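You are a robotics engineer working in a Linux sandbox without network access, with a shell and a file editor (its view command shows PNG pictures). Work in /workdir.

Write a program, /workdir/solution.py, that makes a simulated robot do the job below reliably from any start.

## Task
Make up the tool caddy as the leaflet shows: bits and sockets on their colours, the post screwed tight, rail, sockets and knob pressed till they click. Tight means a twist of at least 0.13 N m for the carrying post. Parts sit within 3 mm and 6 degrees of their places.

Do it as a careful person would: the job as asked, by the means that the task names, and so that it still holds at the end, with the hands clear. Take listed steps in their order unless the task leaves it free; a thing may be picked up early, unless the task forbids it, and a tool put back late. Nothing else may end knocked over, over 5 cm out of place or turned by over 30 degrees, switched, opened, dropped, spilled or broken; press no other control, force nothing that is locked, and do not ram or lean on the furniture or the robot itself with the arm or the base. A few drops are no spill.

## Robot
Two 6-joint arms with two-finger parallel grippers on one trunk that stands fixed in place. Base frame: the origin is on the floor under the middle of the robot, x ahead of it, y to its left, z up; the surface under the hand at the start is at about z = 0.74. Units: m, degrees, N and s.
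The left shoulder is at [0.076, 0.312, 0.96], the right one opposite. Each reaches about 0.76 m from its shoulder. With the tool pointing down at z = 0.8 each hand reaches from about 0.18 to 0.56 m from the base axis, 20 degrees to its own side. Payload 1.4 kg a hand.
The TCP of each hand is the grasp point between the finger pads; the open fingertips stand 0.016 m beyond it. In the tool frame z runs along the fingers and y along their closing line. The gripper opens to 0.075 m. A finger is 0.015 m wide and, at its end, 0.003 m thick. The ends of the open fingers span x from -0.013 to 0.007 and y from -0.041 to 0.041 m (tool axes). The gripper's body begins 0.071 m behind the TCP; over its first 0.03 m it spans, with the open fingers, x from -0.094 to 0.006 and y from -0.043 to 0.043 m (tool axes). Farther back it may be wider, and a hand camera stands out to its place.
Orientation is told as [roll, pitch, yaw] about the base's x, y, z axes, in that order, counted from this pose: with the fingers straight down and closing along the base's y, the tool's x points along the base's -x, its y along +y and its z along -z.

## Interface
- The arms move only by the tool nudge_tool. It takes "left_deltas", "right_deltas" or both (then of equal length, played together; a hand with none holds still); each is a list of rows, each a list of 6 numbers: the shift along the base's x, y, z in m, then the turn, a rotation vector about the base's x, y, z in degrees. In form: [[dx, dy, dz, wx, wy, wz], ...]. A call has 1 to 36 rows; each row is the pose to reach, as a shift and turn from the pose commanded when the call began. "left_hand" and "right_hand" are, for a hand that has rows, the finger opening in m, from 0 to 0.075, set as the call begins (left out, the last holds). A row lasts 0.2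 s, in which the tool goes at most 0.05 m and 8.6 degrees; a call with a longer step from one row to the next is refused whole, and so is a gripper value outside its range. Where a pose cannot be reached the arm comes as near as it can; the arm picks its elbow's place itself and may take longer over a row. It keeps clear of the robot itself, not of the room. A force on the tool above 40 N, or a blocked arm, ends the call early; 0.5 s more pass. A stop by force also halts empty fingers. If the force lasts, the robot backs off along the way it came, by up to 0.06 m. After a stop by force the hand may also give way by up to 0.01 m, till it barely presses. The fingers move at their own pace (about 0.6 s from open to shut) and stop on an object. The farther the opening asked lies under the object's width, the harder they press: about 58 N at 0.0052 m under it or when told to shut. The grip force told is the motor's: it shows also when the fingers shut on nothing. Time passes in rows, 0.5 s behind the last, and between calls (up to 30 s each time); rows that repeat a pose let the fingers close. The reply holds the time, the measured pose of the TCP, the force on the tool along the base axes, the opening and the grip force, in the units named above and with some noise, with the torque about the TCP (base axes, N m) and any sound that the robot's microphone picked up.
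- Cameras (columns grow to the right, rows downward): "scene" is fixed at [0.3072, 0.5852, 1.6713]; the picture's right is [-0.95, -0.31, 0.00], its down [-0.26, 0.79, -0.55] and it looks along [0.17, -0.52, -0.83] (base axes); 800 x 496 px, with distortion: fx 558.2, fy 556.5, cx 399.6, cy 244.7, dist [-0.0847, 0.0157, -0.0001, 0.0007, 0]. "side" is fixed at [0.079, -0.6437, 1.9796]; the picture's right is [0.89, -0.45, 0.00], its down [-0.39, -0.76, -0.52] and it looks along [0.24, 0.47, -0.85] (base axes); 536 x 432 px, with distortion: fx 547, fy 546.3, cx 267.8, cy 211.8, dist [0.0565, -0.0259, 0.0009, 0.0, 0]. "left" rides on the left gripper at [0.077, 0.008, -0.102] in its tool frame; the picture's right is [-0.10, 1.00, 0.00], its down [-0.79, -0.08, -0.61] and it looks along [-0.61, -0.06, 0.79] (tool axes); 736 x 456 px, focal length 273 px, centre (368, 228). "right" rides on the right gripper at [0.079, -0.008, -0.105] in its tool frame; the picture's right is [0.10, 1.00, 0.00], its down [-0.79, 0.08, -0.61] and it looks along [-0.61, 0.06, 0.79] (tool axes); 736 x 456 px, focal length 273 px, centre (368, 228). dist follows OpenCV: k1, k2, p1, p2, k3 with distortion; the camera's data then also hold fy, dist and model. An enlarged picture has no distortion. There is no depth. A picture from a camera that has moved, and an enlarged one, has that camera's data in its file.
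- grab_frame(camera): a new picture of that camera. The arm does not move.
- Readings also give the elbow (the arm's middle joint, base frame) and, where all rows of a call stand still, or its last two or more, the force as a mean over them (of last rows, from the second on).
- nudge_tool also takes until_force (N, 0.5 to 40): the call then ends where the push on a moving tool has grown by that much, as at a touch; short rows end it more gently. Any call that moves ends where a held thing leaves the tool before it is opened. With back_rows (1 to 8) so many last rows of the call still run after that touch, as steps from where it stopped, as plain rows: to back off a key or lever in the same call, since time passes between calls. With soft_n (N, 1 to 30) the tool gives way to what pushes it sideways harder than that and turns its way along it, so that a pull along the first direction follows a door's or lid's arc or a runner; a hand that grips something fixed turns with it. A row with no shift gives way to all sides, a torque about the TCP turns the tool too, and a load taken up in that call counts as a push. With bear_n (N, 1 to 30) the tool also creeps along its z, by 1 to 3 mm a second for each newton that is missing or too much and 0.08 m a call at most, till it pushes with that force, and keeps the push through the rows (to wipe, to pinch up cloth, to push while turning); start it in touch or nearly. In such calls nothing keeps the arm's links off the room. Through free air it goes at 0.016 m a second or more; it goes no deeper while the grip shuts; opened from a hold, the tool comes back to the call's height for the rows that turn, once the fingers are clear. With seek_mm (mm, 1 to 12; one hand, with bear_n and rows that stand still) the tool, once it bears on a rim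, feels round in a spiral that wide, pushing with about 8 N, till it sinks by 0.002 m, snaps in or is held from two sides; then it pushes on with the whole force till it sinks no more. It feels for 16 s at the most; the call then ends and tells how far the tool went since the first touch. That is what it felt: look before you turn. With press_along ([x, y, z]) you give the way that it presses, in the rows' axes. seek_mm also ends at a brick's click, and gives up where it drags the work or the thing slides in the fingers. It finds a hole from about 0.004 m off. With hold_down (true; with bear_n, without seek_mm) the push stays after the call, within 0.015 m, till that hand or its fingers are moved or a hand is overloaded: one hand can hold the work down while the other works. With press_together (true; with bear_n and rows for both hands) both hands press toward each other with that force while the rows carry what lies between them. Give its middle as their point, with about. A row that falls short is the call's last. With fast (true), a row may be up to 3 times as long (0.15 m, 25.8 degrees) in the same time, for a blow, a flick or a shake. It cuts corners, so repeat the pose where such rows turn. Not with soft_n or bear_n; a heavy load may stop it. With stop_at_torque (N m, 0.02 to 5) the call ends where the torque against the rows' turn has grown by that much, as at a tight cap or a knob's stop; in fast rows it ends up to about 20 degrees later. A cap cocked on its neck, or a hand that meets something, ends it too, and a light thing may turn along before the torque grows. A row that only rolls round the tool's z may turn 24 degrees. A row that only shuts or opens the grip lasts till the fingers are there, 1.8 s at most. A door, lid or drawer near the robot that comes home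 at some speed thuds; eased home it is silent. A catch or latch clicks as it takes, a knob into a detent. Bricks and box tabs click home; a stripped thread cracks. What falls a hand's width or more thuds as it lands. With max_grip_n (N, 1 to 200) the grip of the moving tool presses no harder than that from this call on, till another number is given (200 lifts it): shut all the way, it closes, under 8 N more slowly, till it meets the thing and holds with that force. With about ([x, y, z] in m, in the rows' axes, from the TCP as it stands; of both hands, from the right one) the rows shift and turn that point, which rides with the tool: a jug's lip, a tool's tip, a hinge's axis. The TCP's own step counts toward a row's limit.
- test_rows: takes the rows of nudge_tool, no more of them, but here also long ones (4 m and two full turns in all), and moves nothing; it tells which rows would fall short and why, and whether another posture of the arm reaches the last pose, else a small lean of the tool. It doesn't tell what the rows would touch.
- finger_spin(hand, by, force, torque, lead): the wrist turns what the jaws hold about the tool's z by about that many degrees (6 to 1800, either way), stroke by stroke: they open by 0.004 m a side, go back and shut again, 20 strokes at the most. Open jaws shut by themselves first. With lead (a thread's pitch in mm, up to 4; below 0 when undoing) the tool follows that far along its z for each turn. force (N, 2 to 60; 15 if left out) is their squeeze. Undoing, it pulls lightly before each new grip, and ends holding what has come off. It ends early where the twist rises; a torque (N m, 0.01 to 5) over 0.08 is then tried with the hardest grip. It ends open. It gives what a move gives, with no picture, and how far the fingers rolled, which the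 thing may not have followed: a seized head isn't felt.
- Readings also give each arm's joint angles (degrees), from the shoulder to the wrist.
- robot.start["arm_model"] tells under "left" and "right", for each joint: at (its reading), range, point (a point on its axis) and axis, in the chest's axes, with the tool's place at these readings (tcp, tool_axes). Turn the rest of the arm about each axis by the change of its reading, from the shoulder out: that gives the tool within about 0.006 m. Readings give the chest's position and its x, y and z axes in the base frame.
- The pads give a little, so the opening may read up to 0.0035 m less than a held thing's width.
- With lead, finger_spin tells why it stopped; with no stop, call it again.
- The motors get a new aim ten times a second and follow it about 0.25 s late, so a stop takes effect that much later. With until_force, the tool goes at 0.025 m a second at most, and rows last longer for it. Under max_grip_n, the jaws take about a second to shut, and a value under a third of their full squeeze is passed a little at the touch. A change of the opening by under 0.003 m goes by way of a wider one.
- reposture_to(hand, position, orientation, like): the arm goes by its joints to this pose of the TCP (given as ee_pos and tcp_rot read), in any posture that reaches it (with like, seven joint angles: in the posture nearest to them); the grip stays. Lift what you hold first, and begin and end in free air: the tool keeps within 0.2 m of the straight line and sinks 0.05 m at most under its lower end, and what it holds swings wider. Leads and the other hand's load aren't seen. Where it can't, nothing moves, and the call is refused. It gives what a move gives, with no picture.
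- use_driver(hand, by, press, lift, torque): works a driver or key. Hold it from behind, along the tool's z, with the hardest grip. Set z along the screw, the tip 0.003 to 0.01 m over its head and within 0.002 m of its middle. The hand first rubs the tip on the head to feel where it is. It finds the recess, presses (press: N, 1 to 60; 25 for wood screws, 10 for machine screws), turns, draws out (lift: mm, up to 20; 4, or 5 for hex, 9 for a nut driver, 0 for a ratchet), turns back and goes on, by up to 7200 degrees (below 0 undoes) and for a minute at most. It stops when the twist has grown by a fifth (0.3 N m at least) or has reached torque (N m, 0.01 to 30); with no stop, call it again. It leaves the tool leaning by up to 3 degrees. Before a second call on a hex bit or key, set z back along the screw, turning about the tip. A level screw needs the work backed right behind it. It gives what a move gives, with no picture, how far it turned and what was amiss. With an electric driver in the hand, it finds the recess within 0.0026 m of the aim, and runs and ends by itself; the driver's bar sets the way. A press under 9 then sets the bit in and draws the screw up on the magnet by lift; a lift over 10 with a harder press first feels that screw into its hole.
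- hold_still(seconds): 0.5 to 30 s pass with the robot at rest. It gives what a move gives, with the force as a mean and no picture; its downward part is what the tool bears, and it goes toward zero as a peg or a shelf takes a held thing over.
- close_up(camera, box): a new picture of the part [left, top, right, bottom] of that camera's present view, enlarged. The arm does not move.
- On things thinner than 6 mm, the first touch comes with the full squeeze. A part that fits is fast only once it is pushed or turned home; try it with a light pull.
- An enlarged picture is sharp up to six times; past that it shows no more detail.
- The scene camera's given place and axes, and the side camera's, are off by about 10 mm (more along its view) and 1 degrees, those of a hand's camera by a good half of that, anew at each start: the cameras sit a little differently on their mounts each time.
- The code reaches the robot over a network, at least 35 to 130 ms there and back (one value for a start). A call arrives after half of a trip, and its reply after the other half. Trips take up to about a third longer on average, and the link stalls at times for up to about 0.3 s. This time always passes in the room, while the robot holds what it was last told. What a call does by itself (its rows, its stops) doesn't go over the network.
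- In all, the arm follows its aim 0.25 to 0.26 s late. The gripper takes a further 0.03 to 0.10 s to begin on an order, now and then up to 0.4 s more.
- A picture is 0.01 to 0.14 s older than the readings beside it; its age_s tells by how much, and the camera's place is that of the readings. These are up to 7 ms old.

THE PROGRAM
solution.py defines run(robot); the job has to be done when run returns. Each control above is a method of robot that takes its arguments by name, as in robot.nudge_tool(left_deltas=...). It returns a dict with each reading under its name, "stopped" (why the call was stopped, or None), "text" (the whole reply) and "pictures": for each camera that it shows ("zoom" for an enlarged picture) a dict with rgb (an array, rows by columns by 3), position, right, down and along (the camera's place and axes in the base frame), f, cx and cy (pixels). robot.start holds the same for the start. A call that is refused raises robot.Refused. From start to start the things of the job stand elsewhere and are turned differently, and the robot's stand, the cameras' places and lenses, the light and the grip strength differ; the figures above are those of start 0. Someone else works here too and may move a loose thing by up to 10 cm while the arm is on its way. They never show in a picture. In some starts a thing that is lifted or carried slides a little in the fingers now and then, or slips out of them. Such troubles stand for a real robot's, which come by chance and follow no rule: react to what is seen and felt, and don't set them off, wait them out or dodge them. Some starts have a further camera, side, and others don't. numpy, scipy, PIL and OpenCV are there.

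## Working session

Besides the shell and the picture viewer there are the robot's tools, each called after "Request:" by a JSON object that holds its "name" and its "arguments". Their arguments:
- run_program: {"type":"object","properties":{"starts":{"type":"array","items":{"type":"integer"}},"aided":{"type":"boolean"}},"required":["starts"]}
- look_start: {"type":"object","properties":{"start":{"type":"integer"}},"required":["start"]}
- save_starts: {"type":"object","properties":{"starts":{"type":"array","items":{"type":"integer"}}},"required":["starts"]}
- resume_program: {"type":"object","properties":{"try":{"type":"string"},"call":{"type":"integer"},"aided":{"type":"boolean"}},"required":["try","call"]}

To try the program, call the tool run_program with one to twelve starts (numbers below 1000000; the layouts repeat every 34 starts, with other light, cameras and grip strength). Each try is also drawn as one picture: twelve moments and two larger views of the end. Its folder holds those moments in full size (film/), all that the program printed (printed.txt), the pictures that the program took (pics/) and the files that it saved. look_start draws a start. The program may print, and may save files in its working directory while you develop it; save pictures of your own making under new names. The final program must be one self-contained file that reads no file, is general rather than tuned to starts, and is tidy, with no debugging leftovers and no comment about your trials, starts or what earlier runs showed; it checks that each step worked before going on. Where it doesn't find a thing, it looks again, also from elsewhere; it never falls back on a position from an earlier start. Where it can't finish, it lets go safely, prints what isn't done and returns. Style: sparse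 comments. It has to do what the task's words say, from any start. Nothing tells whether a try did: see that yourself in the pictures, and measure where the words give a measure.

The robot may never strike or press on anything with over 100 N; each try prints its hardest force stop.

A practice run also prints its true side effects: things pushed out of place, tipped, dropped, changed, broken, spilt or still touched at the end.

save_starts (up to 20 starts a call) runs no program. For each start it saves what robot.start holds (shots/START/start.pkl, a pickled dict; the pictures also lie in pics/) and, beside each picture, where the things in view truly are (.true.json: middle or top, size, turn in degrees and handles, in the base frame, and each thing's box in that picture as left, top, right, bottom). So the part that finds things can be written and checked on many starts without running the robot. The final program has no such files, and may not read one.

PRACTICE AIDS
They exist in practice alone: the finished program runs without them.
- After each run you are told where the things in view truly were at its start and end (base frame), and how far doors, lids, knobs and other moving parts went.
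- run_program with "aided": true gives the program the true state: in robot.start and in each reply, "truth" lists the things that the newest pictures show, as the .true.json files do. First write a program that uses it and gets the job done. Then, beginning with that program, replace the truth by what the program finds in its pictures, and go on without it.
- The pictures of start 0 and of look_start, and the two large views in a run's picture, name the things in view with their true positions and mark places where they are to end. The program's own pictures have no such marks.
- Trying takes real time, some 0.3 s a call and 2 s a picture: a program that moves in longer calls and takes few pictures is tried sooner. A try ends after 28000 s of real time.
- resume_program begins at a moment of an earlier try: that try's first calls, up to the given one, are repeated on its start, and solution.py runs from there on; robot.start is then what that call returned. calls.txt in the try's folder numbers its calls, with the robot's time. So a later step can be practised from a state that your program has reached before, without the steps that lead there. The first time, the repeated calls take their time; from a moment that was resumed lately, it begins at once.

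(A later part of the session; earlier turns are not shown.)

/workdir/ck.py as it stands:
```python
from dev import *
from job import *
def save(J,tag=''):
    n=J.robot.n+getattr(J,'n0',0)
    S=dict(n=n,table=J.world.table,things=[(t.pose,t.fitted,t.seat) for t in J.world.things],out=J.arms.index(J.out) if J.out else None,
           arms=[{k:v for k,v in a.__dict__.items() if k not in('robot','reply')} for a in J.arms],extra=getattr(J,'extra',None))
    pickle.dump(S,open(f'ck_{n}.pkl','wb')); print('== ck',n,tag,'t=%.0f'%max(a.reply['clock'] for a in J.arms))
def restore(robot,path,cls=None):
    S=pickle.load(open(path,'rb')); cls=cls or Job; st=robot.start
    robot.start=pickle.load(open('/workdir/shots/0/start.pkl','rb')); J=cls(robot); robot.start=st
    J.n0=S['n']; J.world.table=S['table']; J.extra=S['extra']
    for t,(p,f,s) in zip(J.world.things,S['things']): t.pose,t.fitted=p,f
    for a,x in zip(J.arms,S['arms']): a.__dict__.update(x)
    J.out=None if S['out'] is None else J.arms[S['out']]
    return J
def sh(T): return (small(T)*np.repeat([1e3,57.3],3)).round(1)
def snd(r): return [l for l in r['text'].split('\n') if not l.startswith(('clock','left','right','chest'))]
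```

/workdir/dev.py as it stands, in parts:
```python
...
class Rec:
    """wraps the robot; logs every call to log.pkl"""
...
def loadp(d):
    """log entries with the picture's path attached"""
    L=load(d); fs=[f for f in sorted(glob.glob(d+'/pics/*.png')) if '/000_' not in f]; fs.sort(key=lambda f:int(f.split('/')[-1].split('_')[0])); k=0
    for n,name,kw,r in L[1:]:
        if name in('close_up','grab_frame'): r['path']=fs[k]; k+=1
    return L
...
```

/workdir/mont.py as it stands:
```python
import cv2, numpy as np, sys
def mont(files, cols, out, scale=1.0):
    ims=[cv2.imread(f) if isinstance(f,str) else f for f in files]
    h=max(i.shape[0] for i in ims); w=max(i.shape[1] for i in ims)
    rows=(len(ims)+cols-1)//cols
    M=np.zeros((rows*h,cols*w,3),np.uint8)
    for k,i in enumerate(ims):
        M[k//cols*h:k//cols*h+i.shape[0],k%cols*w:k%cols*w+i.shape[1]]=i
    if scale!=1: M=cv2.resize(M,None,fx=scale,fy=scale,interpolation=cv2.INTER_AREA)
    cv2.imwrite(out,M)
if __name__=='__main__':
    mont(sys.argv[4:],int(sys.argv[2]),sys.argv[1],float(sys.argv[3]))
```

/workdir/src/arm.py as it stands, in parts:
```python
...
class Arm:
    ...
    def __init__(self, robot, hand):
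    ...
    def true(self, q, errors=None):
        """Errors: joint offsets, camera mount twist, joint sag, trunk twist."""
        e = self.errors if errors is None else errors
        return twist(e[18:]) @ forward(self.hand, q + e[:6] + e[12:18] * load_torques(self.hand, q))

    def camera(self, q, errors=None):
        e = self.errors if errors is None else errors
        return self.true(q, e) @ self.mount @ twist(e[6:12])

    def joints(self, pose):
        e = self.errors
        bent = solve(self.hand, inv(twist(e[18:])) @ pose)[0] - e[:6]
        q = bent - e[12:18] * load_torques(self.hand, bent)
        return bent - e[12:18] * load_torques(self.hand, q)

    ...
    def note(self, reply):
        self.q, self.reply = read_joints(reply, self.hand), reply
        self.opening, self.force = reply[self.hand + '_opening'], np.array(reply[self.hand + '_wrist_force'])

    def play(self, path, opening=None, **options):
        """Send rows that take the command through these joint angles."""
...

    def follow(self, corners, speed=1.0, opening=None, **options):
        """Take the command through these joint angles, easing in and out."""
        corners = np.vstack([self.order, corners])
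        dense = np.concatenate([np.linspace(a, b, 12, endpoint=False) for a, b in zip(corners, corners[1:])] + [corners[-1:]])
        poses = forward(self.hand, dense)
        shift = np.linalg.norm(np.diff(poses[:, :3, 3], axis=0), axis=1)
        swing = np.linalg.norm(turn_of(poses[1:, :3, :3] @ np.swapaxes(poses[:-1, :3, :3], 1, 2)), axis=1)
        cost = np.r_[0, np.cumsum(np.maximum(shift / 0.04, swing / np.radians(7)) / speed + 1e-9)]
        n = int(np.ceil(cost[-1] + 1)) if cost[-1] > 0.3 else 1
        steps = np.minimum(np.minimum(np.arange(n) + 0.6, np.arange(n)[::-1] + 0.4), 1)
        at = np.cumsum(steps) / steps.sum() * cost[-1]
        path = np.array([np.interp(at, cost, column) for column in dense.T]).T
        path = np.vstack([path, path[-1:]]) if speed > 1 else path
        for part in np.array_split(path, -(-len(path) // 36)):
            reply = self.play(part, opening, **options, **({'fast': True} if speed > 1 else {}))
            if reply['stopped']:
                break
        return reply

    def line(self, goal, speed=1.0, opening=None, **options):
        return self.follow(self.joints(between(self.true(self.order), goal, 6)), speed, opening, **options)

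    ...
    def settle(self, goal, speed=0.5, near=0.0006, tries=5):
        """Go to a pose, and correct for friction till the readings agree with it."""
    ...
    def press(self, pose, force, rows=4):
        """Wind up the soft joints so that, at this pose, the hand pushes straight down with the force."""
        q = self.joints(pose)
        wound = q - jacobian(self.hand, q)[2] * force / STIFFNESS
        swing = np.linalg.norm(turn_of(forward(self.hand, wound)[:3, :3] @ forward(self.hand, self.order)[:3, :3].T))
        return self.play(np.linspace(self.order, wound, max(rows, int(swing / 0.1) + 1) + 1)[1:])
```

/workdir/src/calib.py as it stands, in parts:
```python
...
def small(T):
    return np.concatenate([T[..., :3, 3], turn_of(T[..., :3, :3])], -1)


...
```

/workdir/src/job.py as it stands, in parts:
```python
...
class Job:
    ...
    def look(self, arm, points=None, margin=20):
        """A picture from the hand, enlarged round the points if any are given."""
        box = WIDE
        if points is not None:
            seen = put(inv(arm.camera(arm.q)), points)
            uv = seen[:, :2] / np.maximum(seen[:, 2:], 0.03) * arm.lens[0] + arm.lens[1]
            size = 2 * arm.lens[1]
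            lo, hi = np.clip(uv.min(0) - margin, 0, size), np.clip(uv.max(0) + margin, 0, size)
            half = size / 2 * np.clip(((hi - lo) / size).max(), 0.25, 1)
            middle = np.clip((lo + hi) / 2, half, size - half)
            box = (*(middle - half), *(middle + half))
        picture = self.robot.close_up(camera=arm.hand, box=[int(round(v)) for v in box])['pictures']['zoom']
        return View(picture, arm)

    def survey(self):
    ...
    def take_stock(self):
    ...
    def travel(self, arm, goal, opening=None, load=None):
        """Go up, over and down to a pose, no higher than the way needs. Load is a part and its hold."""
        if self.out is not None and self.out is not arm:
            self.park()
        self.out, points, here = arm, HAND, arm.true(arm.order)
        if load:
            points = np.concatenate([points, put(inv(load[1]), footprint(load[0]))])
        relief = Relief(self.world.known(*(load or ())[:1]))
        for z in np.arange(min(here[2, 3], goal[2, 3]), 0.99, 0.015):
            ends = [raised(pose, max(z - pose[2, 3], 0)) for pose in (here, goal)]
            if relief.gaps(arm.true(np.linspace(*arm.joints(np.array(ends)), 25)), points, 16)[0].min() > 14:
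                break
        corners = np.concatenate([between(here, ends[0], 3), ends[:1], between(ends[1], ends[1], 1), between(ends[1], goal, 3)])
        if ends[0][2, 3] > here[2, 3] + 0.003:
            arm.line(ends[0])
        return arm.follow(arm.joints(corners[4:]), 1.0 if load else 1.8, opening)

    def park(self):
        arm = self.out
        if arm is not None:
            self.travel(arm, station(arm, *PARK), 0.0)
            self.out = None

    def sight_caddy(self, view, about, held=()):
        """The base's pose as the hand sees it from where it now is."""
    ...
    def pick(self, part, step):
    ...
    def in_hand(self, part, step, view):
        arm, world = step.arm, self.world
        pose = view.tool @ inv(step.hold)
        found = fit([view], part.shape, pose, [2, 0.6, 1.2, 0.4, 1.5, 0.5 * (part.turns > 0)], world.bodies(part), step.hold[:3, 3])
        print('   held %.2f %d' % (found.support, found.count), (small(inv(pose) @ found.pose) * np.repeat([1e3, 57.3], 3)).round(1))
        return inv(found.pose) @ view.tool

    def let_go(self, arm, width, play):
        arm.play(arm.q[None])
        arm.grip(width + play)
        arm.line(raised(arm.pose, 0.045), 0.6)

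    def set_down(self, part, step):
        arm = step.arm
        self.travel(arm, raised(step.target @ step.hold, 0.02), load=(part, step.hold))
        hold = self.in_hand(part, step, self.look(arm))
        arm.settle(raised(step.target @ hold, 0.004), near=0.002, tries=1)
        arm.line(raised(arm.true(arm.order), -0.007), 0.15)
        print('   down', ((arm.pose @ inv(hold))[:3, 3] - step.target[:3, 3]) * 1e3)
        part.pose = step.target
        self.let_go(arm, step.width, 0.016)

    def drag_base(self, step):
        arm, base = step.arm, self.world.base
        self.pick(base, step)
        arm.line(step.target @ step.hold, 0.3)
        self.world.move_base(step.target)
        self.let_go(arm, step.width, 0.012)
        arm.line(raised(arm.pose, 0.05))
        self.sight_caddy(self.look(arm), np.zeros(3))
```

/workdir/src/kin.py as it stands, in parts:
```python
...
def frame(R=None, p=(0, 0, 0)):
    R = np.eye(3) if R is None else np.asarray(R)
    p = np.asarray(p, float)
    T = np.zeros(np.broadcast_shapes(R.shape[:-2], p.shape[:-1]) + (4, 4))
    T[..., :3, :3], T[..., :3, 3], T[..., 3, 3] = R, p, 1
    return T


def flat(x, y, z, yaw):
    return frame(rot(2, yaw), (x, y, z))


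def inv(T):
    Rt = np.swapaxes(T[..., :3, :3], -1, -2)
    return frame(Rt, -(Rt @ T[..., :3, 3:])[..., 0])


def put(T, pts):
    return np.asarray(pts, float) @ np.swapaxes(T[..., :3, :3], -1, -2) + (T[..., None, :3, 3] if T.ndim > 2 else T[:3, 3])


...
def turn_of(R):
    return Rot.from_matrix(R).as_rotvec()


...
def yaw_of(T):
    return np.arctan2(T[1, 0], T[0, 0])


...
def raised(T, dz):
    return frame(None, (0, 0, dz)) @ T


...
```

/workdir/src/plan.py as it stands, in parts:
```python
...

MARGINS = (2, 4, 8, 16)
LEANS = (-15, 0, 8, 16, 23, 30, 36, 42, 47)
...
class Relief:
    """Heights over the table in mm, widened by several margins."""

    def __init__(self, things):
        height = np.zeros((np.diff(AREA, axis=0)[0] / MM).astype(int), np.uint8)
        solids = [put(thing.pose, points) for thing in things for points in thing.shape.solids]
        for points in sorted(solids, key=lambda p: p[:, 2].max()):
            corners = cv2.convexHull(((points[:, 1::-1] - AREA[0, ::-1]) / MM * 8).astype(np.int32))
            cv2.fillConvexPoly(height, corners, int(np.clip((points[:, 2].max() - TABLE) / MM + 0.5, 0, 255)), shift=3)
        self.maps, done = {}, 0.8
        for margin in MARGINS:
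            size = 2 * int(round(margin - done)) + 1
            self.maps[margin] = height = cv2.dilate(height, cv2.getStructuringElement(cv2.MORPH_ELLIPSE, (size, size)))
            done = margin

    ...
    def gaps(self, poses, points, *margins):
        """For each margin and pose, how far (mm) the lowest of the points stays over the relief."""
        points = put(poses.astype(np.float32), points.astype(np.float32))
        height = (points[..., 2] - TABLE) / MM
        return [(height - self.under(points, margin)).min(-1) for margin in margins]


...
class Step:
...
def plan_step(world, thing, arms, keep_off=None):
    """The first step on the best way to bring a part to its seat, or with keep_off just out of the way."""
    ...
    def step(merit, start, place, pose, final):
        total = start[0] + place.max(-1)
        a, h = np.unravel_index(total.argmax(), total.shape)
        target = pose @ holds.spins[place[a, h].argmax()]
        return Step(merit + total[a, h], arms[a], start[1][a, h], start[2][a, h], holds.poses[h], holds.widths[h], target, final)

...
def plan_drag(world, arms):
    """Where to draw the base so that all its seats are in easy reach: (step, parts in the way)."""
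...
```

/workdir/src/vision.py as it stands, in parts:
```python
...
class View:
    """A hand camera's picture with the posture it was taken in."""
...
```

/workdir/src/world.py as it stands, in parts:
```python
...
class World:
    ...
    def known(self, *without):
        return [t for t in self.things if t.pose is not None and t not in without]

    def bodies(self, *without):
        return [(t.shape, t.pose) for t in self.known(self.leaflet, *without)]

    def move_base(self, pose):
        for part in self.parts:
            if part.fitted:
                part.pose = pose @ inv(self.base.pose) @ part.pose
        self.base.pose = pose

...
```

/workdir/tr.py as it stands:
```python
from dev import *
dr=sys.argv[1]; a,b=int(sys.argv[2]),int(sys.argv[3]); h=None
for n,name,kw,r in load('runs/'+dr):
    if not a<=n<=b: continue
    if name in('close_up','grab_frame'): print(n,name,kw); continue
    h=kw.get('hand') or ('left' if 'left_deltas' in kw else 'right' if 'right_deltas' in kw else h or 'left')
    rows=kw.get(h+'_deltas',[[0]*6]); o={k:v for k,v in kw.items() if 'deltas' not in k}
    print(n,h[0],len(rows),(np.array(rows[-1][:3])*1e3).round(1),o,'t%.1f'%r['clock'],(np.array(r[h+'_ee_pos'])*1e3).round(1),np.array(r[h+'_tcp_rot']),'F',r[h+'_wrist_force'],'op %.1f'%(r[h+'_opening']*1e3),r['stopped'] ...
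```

```bash
cd /workdir && python3 - <<'E'
s=open('src/plan.py').read()
s=s.replace("MARGINS = (2, 4, 8, 16)","MARGINS = (2, 4, 8, 16, 32)")
s=s.replace("""    def __init__(self, things):
        height""","""    def __init__(self, things, widest=16):
        height""").replace("        for margin in MARGINS:\n            size","        for margin in MARGINS[:MARGINS.index(widest) + 1]:\n            size")
s=s.replace("cv2.getStructuringElement(cv2.MORPH_ELLIPSE, (size, size))","cv2.getStructuringElement(cv2.MORPH_ELLIPSE if margin < 32 else cv2.MORPH_RECT, (size, size))")
open('src/plan.py','w').write(s)
s=open('src/arm.py').read()
s=s.replace("def follow(self, corners, speed=1.0, opening=None, **options):","def follow(self, corners, speed=1.0, opening=None, rest=0, **options):")
s=s.replace("path = np.vstack([path, path[-1:]]) if speed > 1 else path","path = np.vstack([path] + [path[-1]] * max(rest, speed > 1))")
open('src/arm.py','w').write(s)
s=open('src/job.py').read()
a=s.index("        relief = Relief(self.world.known(*(load"); b=s.index("    def park")
s=s[:a]+'''        relief = Relief(self.world.known(*(load or ())[:1]), 32)
        for z in np.arange(min(here[2, 3], goal[2, 3]), 0.99, 0.015):
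            ends = [raised(pose, max(z - pose[2, 3], 0)) for pose in (here, goal)]
            if relief.gaps(arm.true(np.linspace(*arm.joints(np.array(ends)), 25)), points, 32)[0].min() > 28:
                break
        if ends[0][2, 3] > here[2, 3] + 0.003:
            arm.line(ends[0])
        arm.follow([arm.joints(ends[1])], 1.0 if load else 1.8, opening, 1)
        if ends[1][2, 3] > goal[2, 3] + 0.003:
            arm.line(goal, 0.7, rest=1)

'''+s[b:]
s=s.replace('''        picture = self.robot.close_up(camera=arm.hand, box=[int(round(v)) for v in box])['pictures']['zoom']
        return View(picture, arm)''','''        for _ in range(3):
            before = arm.camera(arm.q)
            view = View(self.robot.close_up(camera=arm.hand, box=[int(round(v)) for v in box])['pictures']['zoom'], arm)
            if np.linalg.norm(small(inv(before) @ view.pose) * (1, 1, 1, 0.2, 0.2, 0.2)) < 0.0008:
                break
            print('   still moving')
            arm.play(arm.order[None])
        return view''')
s=s.replace('''        arm.line(step.target @ step.hold, 0.3)
        self.world.move_base(step.target)
''','''        hold = inv(base.pose) @ arm.pose
        arm.line(step.target @ hold, 0.3)
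        for _ in range(2):
            arm.line(frame(None, (step.target @ hold - arm.pose)[:3, 3]) @ arm.true(arm.order), 0.2)
        moved = arm.pose @ inv(hold)
        self.world.move_base(flat(*moved[:2, 3], TABLE, yaw_of(moved)))
''')
s=s.replace("raised(step.target @ step.hold, 0.02), load","raised(step.target @ step.hold, 0.025), load")
s+='''
    def line_up(self, part, step, depth):
        """Bring a held part over its seat and measure both; gives the hand's pose with the part seated, and the hold."""
        arm, world = step.arm, self.world
        spin = inv(world.base.pose @ part.seat) @ step.target
        self.travel(arm, raised(step.target @ step.hold, depth + 0.014), load=(part, step.hold))
        view = self.look(arm)
        hold = self.in_hand(part, step, view)
        base = self.sight_caddy(view, part.seat[:3, 3], (part, part.shape, view.tool @ inv(hold)))
        seat = base @ part.seat
        carrier = world.rail if part in world.sockets else world.holder if part in world.bits else world.post if part is world.knob else None
        if carrier:
            pose = base @ inv(world.base.pose) @ carrier.pose
            found = fit([view], carrier.shape, pose, [1, 1, 0.5, 0.05, 0.05, 0.4 * carrier.turns],
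                        world.bodies(carrier, part, world.base) + [(part.shape, view.tool @ inv(hold))], put(inv(carrier.seat), part.seat[:3, 3]))
            print('   carrier %.2f %d' % (found.support, found.count), (small(inv(base @ carrier.seat) @ found.pose) * np.repeat([1e3, 57.3], 3)).round(1))
            seat = found.pose @ inv(carrier.seat) @ part.seat
        return seat @ spin @ hold, hold
'''
open('src/job.py','w').write(s)
E
cat > exp.py <<'E'
from ck import *
DEPTH={'level':7,'driver':12,'post':12,'knob':10,'rail':8,'socket':9,'holder':7,'bit':17}
def rep(tag,arm,goal,r):
    e=arm.pose[:3,3]-goal[:3,3]; print('   %s'%tag,(e*1e3).round(1),np.degrees(turn_of(arm.pose[:3,:3]@goal[:3,:3].T)).round(1),'F',arm.force,r['stopped'] or '',*snd(r))
def seat(J,part,st):
    arm=st.arm; kind=part.name.split()[-1]; depth=DEPTH[kind]*MM; W=J.world
    goal,hold=J.line_up(part,st,depth)
    rep('above',arm,goal,arm.settle(raised(goal,depth+.003),.3))
    rep('down',arm,goal,arm.line(raised(arm.true(arm.order),-(depth+.006) if kind!='post' else -.012),.08))
    for F in {'post':(4,),'knob':(8,16,24),'rail':(8,16,24),'socket':(8,16,24)}.get(kind,(4,)):
        r=arm.press(raised(goal,arm.pose[2,3]-goal[2,3]),F); rep('press%d'%F,arm,goal,r)
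        if 'click' in r['text']: break
    if kind=='post':
        save(J,'post on stud')
        for k in range(3):
            r=J.robot.finger_spin(hand=arm.hand,by=1440,lead=1.25,torque=.2); arm.note(r); arm.order=arm.q; rep('spin',arm,goal,r)
            if arm.pose[2,3]-goal[2,3]<.002 or r['stopped']: break
    arm.press(arm.pose,0,2)
    part.pose=W.base.pose@part.seat; part.fitted=True
    J.let_go(arm,st.width,.008)
    v=J.look(arm); B=J.sight_caddy(v,part.seat[:3,3])
    if B is not None:
        f=fit([v],part.shape,B@part.seat,[1.5,1.5,2,.5,.5,1*(part.turns>0)],W.bodies(part,W.base)); print('   seated %.2f'%f.support,sh(inv(B@part.seat)@f.pose))
def do(J,parts):
    for part in parts:
        for k in range(3):
            st=plan_step(J.world,part,J.arms); print(part.name,st.arm.hand,'%.1f'%st.merit,st.final,'lean %.0f'%np.degrees(np.arccos(min(1,-st.hold[2,2]))))
            J.pick(part,st)
            if st.final: seat(J,part,st); save(J,part.name); break
            J.set_down(part,st); save(J,'staged')
E
cat > solution.py <<'E'
import sys; sys.path.insert(0,'/workdir')
from exp import *
def run(robot):
    J=Job(Rec(robot)); W=J.world
    J.survey(); J.take_stock(); save(J,'stock')
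    st,bl=plan_drag(W,J.arms)
    J.drag_base(st); save(J,'drag')
    do(J,W.parts[:3])
    J.park()
E
```

```text
(no output)
```

Request:
{"name": "run_program", "arguments": {"starts": [0], "aided": true}}

```text
start 0: the program ran to its end; ended at 371 s after 273 calls; force stops 0; side effects: none; picture: runs/014_start0/film.png
truly, at the start (base frame, m): caddy base middle [0.485, 0.031, 0.757], turned -95.0 degrees; bit holder middle [0.539, 0.317, 0.754], turned 74.0 degrees; red ringed bit middle [0.433, 0.26, 0.769], turned -90.0 degrees; orange ringed bit middle [0.478, 0.296, 0.769], turned -90.0 degrees; yellow ringed bit middle [0.433, 0.368, 0.769], turned -90.0 degrees; green ringed bit middle [0.478, 0.332, 0.769], turned -90.0 degrees; blue ringed bit middle [0.478, 0.26, 0.769], turned -90.0 degrees; purple ringed bit middle [0.433, 0.332, 0.769], turned -90.0 degrees; white ringed bit middle [0.478, 0.368, 0.769], turned -90.0 degrees; black ringed bit middle [0.433, 0.296, 0.769], turned -90.0 degrees; pocket level middle [0.711, 0.359, 0.751], turned 67.0 degrees; bit driver middle [0.47, -0.424, 0.753], turned -94.0 degrees; socket rail middle [0.518, -0.169, 0.753], turned 0.0 degrees; red ringed socket middle [0.466, -0.335, 0.758], turned 93.0 degrees; orange ringed socket middle [0.632, 0.002, 0.754], turned -130.0 degrees; yellow ringed socket middle [0.582, -0.345, 0.758], turned -117.0 degrees
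truly, at the end (base frame, m): caddy base middle [0.417, 0.049, 0.757], turned -95.0 degrees; bit holder middle [0.539, 0.317, 0.754], turned 74.0 degrees; red ringed bit middle [0.433, 0.26, 0.769], turned -90.0 degrees; orange ringed bit middle [0.478, 0.296, 0.769], turned -90.0 degrees; yellow ringed bit middle [0.433, 0.368, 0.769], turned -90.0 degrees; green ringed bit middle [0.478, 0.332, 0.769], turned -90.0 degrees; blue ringed bit middle [0.478, 0.26, 0.769], turned -90.0 degrees; purple ringed bit middle [0.433, 0.332, 0.769], turned -90.0 degrees; white ringed bit middle [0.478, 0.368, 0.769], turned -90.0 degrees; black ringed bit middle [0.433, 0.296, 0.769], turned -90.0 degrees; pocket level middle [0.45, 0.097, 0.772], turned -95.0 degrees; bit driver middle [0.485, 0.043, 0.769], turned 175.0 degrees; socket rail middle [0.518, -0.169, 0.753], turned 0.0 degrees; red ringed socket middle [0.466, -0.335, 0.758], turned 93.0 degrees; orange ringed socket middle [0.632, 0.002, 0.754], turned -130.0 degrees; yellow ringed socket middle [0.582, -0.345, 0.758], turned -117.0 degrees
  held 0.79 137 [ 2.  -1.   1.  -0.4 -3.   0. ]
   down [14.8876  7.9556 14.5801]
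== ck 128 staged t=153
level left -0.8 True lean 8
   pick 0.15 [-2.8 -0.8  0.7 -0.1 -0.1 -0. ]
   grip 15.0 of 16.0 [ 0.1  0.2 -0.1 -0.1  0.1 -0.1]
   held 0.37 71 [ 0.4 -1.   0.7 -0.2  0.5  0.1]
   base 0.87 210 [ 0.4 -0.3  0.4 -0.  -0.3 -0. ]
   above [-0.4  0.1  8.9] [-0.   0.2  0.1] F [-2.1  0.2 -0.4] 
   down [ 0.8 -0.6  5.6] [-0.2 -0.1  0. ] F [ 0.  -1.1  3.9] 
   press4 [-0.3 -2.1  5.4] [-0.3 -0.2 -0.2] F [ 0.5 -1.2  6.5] 
   still moving
   still moving
   still moving
   base 0.89 244 [-0.2  0.4  0.4 -0.1 -0.3  0.1]
   seated 0.60 [-2.4  0.4  3.2  0.1 -0.2 -0.1]
== ck 159 level t=184
driver right -3.8 False lean 0
   pick 0.50 [-0.5  0.5  0.3 -0.  -0.   0.3]
   grip 34.1 of 35.0 [-0.2  0.2  0.   0.   0.1  0. ]
   held 0.70 160 [-0.4 -0.4 -2.8 -0.1  0.1  0.2]
   down [0.7698 2.7943 2.0846]
== ck 178 staged t=209
driver left -0.9 True lean 8
   pick 0.49 [ 0.7 -1.4  0.8  0.  -0.1  0.2]
   grip 34.3 of 35.0 [-0.3  0.3 -0.6 -0.1 -0.1  0. ]
   held 0.76 146 [-2.1 -1.2  0.9 -0.1  0.2 -0.1]
   base 0.93 232 [-0.8 -0.1  0.5 -0.1 -0.2 -0. ]
   above [-0.3  0.4 13.8] [-0.1  0.1 -0.2] F [ 3.8 -1.3 -1.5] 
   down [0.2 0.  6.8] [-0.3 -0.3 -0. ] F [-0.4 -0.1  1. ] 
   press4 [-2.1  0.2  1. ] [ 0.2  0.5 -0.1] F [ 3.7 -1.1  0.1] 
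   still moving
   still moving
   still moving
   base 0.94 230 [-0.1  0.3  0.6 -0.1 -0.2  0.1]
   seated 0.77 [-0.1 -1.7  0.7  0.   0.1  0. ]
== ck 210 driver t=241
post right -5.8 False lean 23
   pick 0.61 [-1.1  1.5  0.3 -0.   0.   0. ]
   grip 20.7 of 22.6 [ 1.   0.2  2.1  0.2 -0.3  0. ]
   still moving
   still moving
   still moving
   held 0.86 167 [-0.2 -0.9  2.1 -0.2  0.7  0. ]
   down [-0.5082 -1.5364  0.6513]
== ck 236 staged t=271
post left -2.5 True lean 0
   still moving
   pick 0.53 [-3.6 -1.   0.1  0.   0.  -0. ]
   grip 20.6 of 22.6 [  0.2   0.3   0.9   0.1  -0.1 109.9]
   held 0.89 131 [ 0.5 -1.3  0.3 -0.1  0.3 -0. ]
   base 0.96 281 [-1.  -0.1  0.7 -0.1 -0.1  0. ]
   above [-0.6 -0.  14.4] [-0.   0.3 -0.2] F [ 0.3  1.2 -1.2] 
   down [ 0.7 -0.3 10.4] [-0.3 -0.1 -0.1] F [-0.1 -1.1  2.8] 
   press4 [ 0.  -0.8 10. ] [-0.4 -0.3 -0.1] F [ 2.9 -2.7  5.9] 
== ck 260 post on stud t=297
   spin [-2.2 -0.2 -8.1] [ -0.7   0.5 -52. ] F [ 0.  -0.1 -0.3]  fingers rolled: 55.0 strokes: 3
   still moving
   still moving
   still moving
   base 0.93 287 [ 0.8  0.5  0.7 -0.2 -0.2 -0.1]
   seated 0.80 [ 0.2 -0.7  3.3  0.1 -0.1 -0. ]
== ck 271 post t=366
```

```bash
cd /workdir && sed -n 1,12p runs/014_start0/printed.txt | cut -c1-150; python3 tr.py 014_start0 108 159 | sed 's/  */ /g' | cut -c1-150; python3 tr.py 014_start0 259 272 | sed 's/  */ /g'; python3 - <<'E'
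from dev import *
from mont import mont
L=loadp('runs/014_start0'); P=[(n,r['path']) for n,nm,kw,r in L if 'path' in r and n>100]
print([n for n,p in P])
ims=[]
for n,p in P:
    im=cv2.imread(p); cv2.putText(im,str(n),(5,30),0,1,(0,255,255),2); ims.append(im)
keep=[i for i,(n,p) in enumerate(P) if i+1==len(P) or P[i+1][0]-n>2]
mont([ims[i] for i in keep],4,'v/a.png',.55)
E
```

```text
   still moving
   still moving
   still moving
   still moving
   still moving
   still moving
   still moving
   still moving
   still moving
   still moving
   still moving
   still moving
108 close_up {'camera': 'left', 'box': [248, 22, 536, 200]}
109 l 1 [0. 0. 0.] {} t133.8 [702.6 343.6 810.8] [-12.9 -38.8 35.5] F [0.3, -0.1, 0.7] op 59.8 
110 close_up {'camera': 'left', 'box': [248, 22, 536, 200]}
111 l 1 [0. 0. 0.] {} t134.7 [702.6 343.7 810.7] [-12.9 -38.8 35.5] F [0.3, 0.2, 0.7] op 59.8 
112 l 4 [ 3.1 0.5 -40.4] {} t136.1 [707.6 344.1 769.9] [-12.9 -38.8 36.4] F [3.7, -0.5, 0.1] op 59.8 
113 l 1 [ 1. 0.4 -3.2] {} t136.9 [709.6 346.4 766.6] [-13.1 -38.9 37.4] F [5.5, 0.3, -0.2] op 59.8 
114 l 1 [-0.6 -1.4 -0.6] {} t137.7 [709.5 344.3 766. ] [-12.6 -38.6 36.9] F [1.1, 0.6, -0.3] op 59.8 
115 l 2 [-0.4 1. -8.2] {} t138.7 [708.9 344.4 757.1] [-12.7 -38.6 36.9] F [-1.5, 0.3, 0.9] op 59.8 
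116 l 1 [-0. 0.2 -2.6] {} t139.4 [708.8 346.7 753.4] [-13. -38.8 37. ] F [-8.6, 0.0, 1.3] op 59.8 
117 l 1 [ 0. -1.7 0.4] {} t140.2 [709.5 343.3 755.1] [-13. -38.9 36.9] F [4.6, 0.7, -0.7] op 59.8 
118 l 1 [-0.6 1. -1. ] {} t141.0 [709.3 344.9 754.9] [-12.9 -38.7 36.9] F [5.7, -0.3, 0.2] op 60.1 
119 l 1 [0. 0. 0.] {'left_hand': 0.0} t142.2 [709.6 344.7 754.7] [-12.8 -38.6 36.7] F [-1.1, -0.2, 0.3] op 15.2 
120 l 3 [ 0.1 0.1 60. ] {} t143.4 [708. 342.9 811.8] [-12.5 -38.2 36.4] F [6.8, -0.3, -0.6] op 15.1 
121 l 11 [-287.6 124.2 -0.8] {} t146.2 [412.9 464.9 802.7] [ -1.6 -37.9 30.2] F [-1.1, -1.6, -1.0] op 15.1 
122 l 4 [ -0.3 -0.1 -35.6] {} t147.6 [419.5 469. 775.8] [ -1.8 -39.2 30.3] F [0.6, -0.6, -1.0] op 15.1 
123 close_up {'camera': 'left', 'box': [108, 0, 628, 322]}
124 l 3 [ -1.7 0. -20.5] {} t148.9 [427.3 473.6 764. ] [ -1.5 -39. 30. ] F [-2.7, -1.7, 3.2] op 15.1 
125 l 3 [-0.1 -0. -7. ] {} t150.1 [432.9 476.2 762.4] [ -1.5 -40.2 30. ] F [-0.8, -0.7, 5.4] op 15.1 
126 l 1 [14.2 7.8 15.6] {} t150.9 [434.7 475.2 763.3] [ -1.5 -40.5 29.8] F [-1.0, -1.1, -1.0] op 15.1 
127 l 1 [0. 0. 0.] {'left_hand': 0.032} t151.8 [434.1 476.3 763.1] [ -1.5 -40.5 29.9] F [-0.1, -0.2, -0.2] op 31.9 
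128 l 3 [ 1.6 0.2 45.8] {} t153.0 [432.7 475.6 804.3] [ -1.6 -40.1 30.1] F [0.3, -1.0, -2.2] op 31.9 
129 l 1 [ 0.1 0. 11.1] {} t154.0 [433.3 474.6 816.6] [ -1.5 -40.2 30. ] F [0.8, 0.2, -1.6] op 31.9 
130 l 5 [1. 0.9 6.7] {'fast': True, 'left_hand': 0.032} t155.6 [434.6 475.5 827.1] [-2.1 -5.1 30.4] F [-0.6, -1.7, -0.2] op 31.9 
131 l 3 [ -0.1 -0. -15. ] {} t156.7 [436.6 477.9 814.5] [-2.1 -5.6 30.5] F [0.5, 0.0, 0.7] op 31.9 
132 close_up {'camera': 'left', 'box': [205, 44, 522, 241]}
133 l 3 [ -2.2 -2.1 -37.4] {} t158.2 [434. 476.8 776.7] [-2.1 -5.5 30.4] F [-3.2, -1.6, 0.7] op 31.9 
134 l 1 [-0.6 -1.3 -2.4] {} t159.0 [433.4 475. 774.4] [-2.3 -5.3 30.3] F [0.4, 0.5, 0.6] op 31.9 
135 l 2 [ 0.5 1.3 -9.6] {} t159.9 [434.1 475.8 764.5] [-2.3 -5.4 30.4] F [0.5, 0.6, -0.7] op 31.9 
136 l 1 [-0.7 -0.5 -2.3] {} t160.7 [433. 475.5 762.1] [-2.2 -5.1 30.4] F [-1.2, -0.6, 1.0] op 31.9 
137 l 1 [0. 0. 0.] {'left_hand': 0.0} t161.7 [433. 475.3 761.7] [-2.2 -5. 30.3] F [-1.0, -0.2, -0.3] op 15.0 
138 l 4 [ 0.4 0.1 90.1] {} t163.1 [429.8 473.4 844.5] [-2.1 -3.8 30.4] F [0.7, -0.3, -1.7] op 15.0 
139 l 20 [ 18.3 -352.5 -0.9] {} t167.9 [451.1 123. 848.5] [ -3.5 -9.6 -93.8] F [-3.9, 1.9, -1.0] op 15.0 
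140 l 4 [ -0.2 -0.1 -51.4] {} t169.3 [451. 122.8 799. ] [ -3.5 -9.6 -94. ] F [-0.9, -0.6, -0.4] op 15.0 
141 close_up {'camera': 'left', 'box': [108, 0, 628, 322]}
142 l 2 [ 0.7 0.3 -11.8] {} t170.6 [451. 121.9 787.3] [ -3.3 -10.4 -94.3] F [-3.0, 0.4, 0.8] op 15.0 
143 l 1 [ 0.6 0.5 -1.6] {} t171.4 [450.9 122.6 786.2] [ -3.5 -10.3 -94.2] F [-0.9, 0.5, 0.0] op 15.0 
144 l 1 [ 0.6 -0.1 -0.7] {} t172.2 [453. 121.7 785.5] [ -3. -10.7 -94.3] F [-1.1, -0.9, 0.7] op 15.0 
145 l 1 [-1. 0.6 -0.2] {} t173.0 [452.4 122. 785.1] [ -3.2 -10.7 -94.2] F [0.6, -0.2, 0.2] op 15.0 
146 l 1 [-0.5 0.4 0.2] {} t173.8 [450.6 123.2 783.7] [ -3.6 -10.7 -94.1] F [-3.6, 1.8, 0.1] op 15.0 
147 l 1 [ 0.9 -0.6 1.3] {} t174.6 [451.3 122.5 784.3] [ -3.7 -10.6 -94.1] F [-2.1, 0.2, -0.4] op 15.0 
148 l 6 [ -0.1 -0. -13. ] {} t176.4 [452.5 121.9 780.9] [ -3.4 -10.7 -94.2] F [0.0, -1.1, 3.9] op 15.0 
149 l 4 [-7.1 2.1 -1.8] {} t177.8 [451.5 120.4 780.7] [ -3.2 -10.9 -94.4] F [0.5, -1.2, 6.5] op 15.0 
150 l 2 [ 6.4 -4.7 11.1] {} t178.8 [451.5 120.2 781.3] [ -3. -11. -94.5] F [0.5, -0.2, 0.8] op 15.0 
151 l 1 [ 0. -0.2 0.6] {} t179.6 [451.3 120.7 781. ] [ -3.1 -10.9 -94.4] F [-1.3, 0.6, -0.4] op 15.0 
152 l 1 [0. 0. 0.] {'left_hand': 0.024} t180.5 [451.2 120.6 781.2] [ -3.1 -10.9 -94.4] F [0.4, 0.3, 1.1] op 24.1 
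153 l 3 [-0.1 0.5 45. ] {} t181.7 [450. 122. 823.3] [ -3.6 -10.7 -94.3] F [0.4, -0.3, -1.2] op 24.1 
154 close_up {'camera': 'left', 'box': [108, 0, 628, 322]}
155 l 1 [0. 0. 0.] {} t182.6 [449.9 121.7 823.3] [ -3.6 -10.7 -94.3] F [0.5, 0.5, -1.3] op 24.1 
156 close_up {'camera': 'left', 'box': [108, 0, 628, 322]}
157 l 1 [0. 0. 0.] {} t183.5 [449.9 121.7 823.3] [ -3.6 -10.7 -94.3] F [0.8, -0.8, -1.1] op 24.1 
158 close_up {'camera': 'left', 'box': [108, 0, 628, 322]}
159 l 1 [0. 0. 0.] {} t184.3 [449.9 121.7 823.4] [ -3.6 -10.7 -94.3] F [0.3, 0.3, 0.2] op 24.1 
259 l 5 [ -0. -0. -12.] {} t296.1 [448.4 55.3 842.4] [ -3.6 -1.8 -94.6] F [-0.1, -1.1, 2.8] op 20.6 
260 l 4 [-5.3 0.8 -9.2] {} t297.4 [447.8 54.8 842. ] [ -3.5 -1.9 -94.6] F [2.9, -2.7, 5.9] op 20.6 
261 l 1 [0. 0. 0.] {'hand': 'left', 'by': 1440, 'lead': 1.25, 'torque': 0.2} t359.5 [445.2 55. 822.1] [ -1.6 -4.9 -146.4] F [0.0, -0.1, -0.3] op 74.9 fingers rolled: 55.0 strokes: 3
262 l 2 [-0. 0. -0.] {} t360.5 [445.2 55. 822.1] [ -1.6 -4.9 -146.4] F [0.3, 0.4, -0.4] op 74.9 
263 l 1 [ 0. -0. 0.] {} t361.3 [445.2 55. 822.1] [ -1.6 -4.9 -146.4] F [-0.3, 0.7, -0.2] op 74.9 
264 l 1 [0. 0. 0.] {'left_hand': 0.030600000000000002} t362.2 [445.3 55.1 821.8] [ -1.6 -4.9 -146.3] F [1.2, -1.2, 0.1] op 31.1 
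265 l 3 [ 0.2 0.2 44.7] {} t363.4 [444.1 58.1 862.4] [ -2. -5.1 -146.2] F [-3.2, 2.7, -1.2] op 31.1 
266 close_up {'camera': 'left', 'box': [108, 0, 628, 322]}
267 l 1 [0. 0. 0.] {} t364.3 [443.8 57.2 862.9] [ -2. -5.1 -146.3] F [0.5, 0.6, -0.7] op 31.1 
268 close_up {'camera': 'left', 'box': [108, 0, 628, 322]}
269 l 1 [0. 0. 0.] {} t365.2 [443.8 57.1 863. ] [ -2. -5.1 -146.3] F [0.5, 0.0, -0.7] op 31.1 
270 close_up {'camera': 'left', 'box': [108, 0, 628, 322]}
271 l 1 [0. 0. 0.] {} t366.1 [443.8 57.1 863. ] [ -1.9 -5.1 -146.3] F [-1.2, 0.4, -1.0] op 31.1 
272 l 2 [ 0.1 0.1 30. ] {} t367.2 [443.5 57.3 892.5] [ -2.1 -5.2 -146.3] F [-1.4, 1.1, -1.5] op 31.1 
[102, 104, 106, 108, 110, 123, 132, 141, 154, 156, 158, 163, 173, 182, 192, 205, 207, 209, 215, 226, 228, 230, 241, 243, 252, 266, 268, 270]
```

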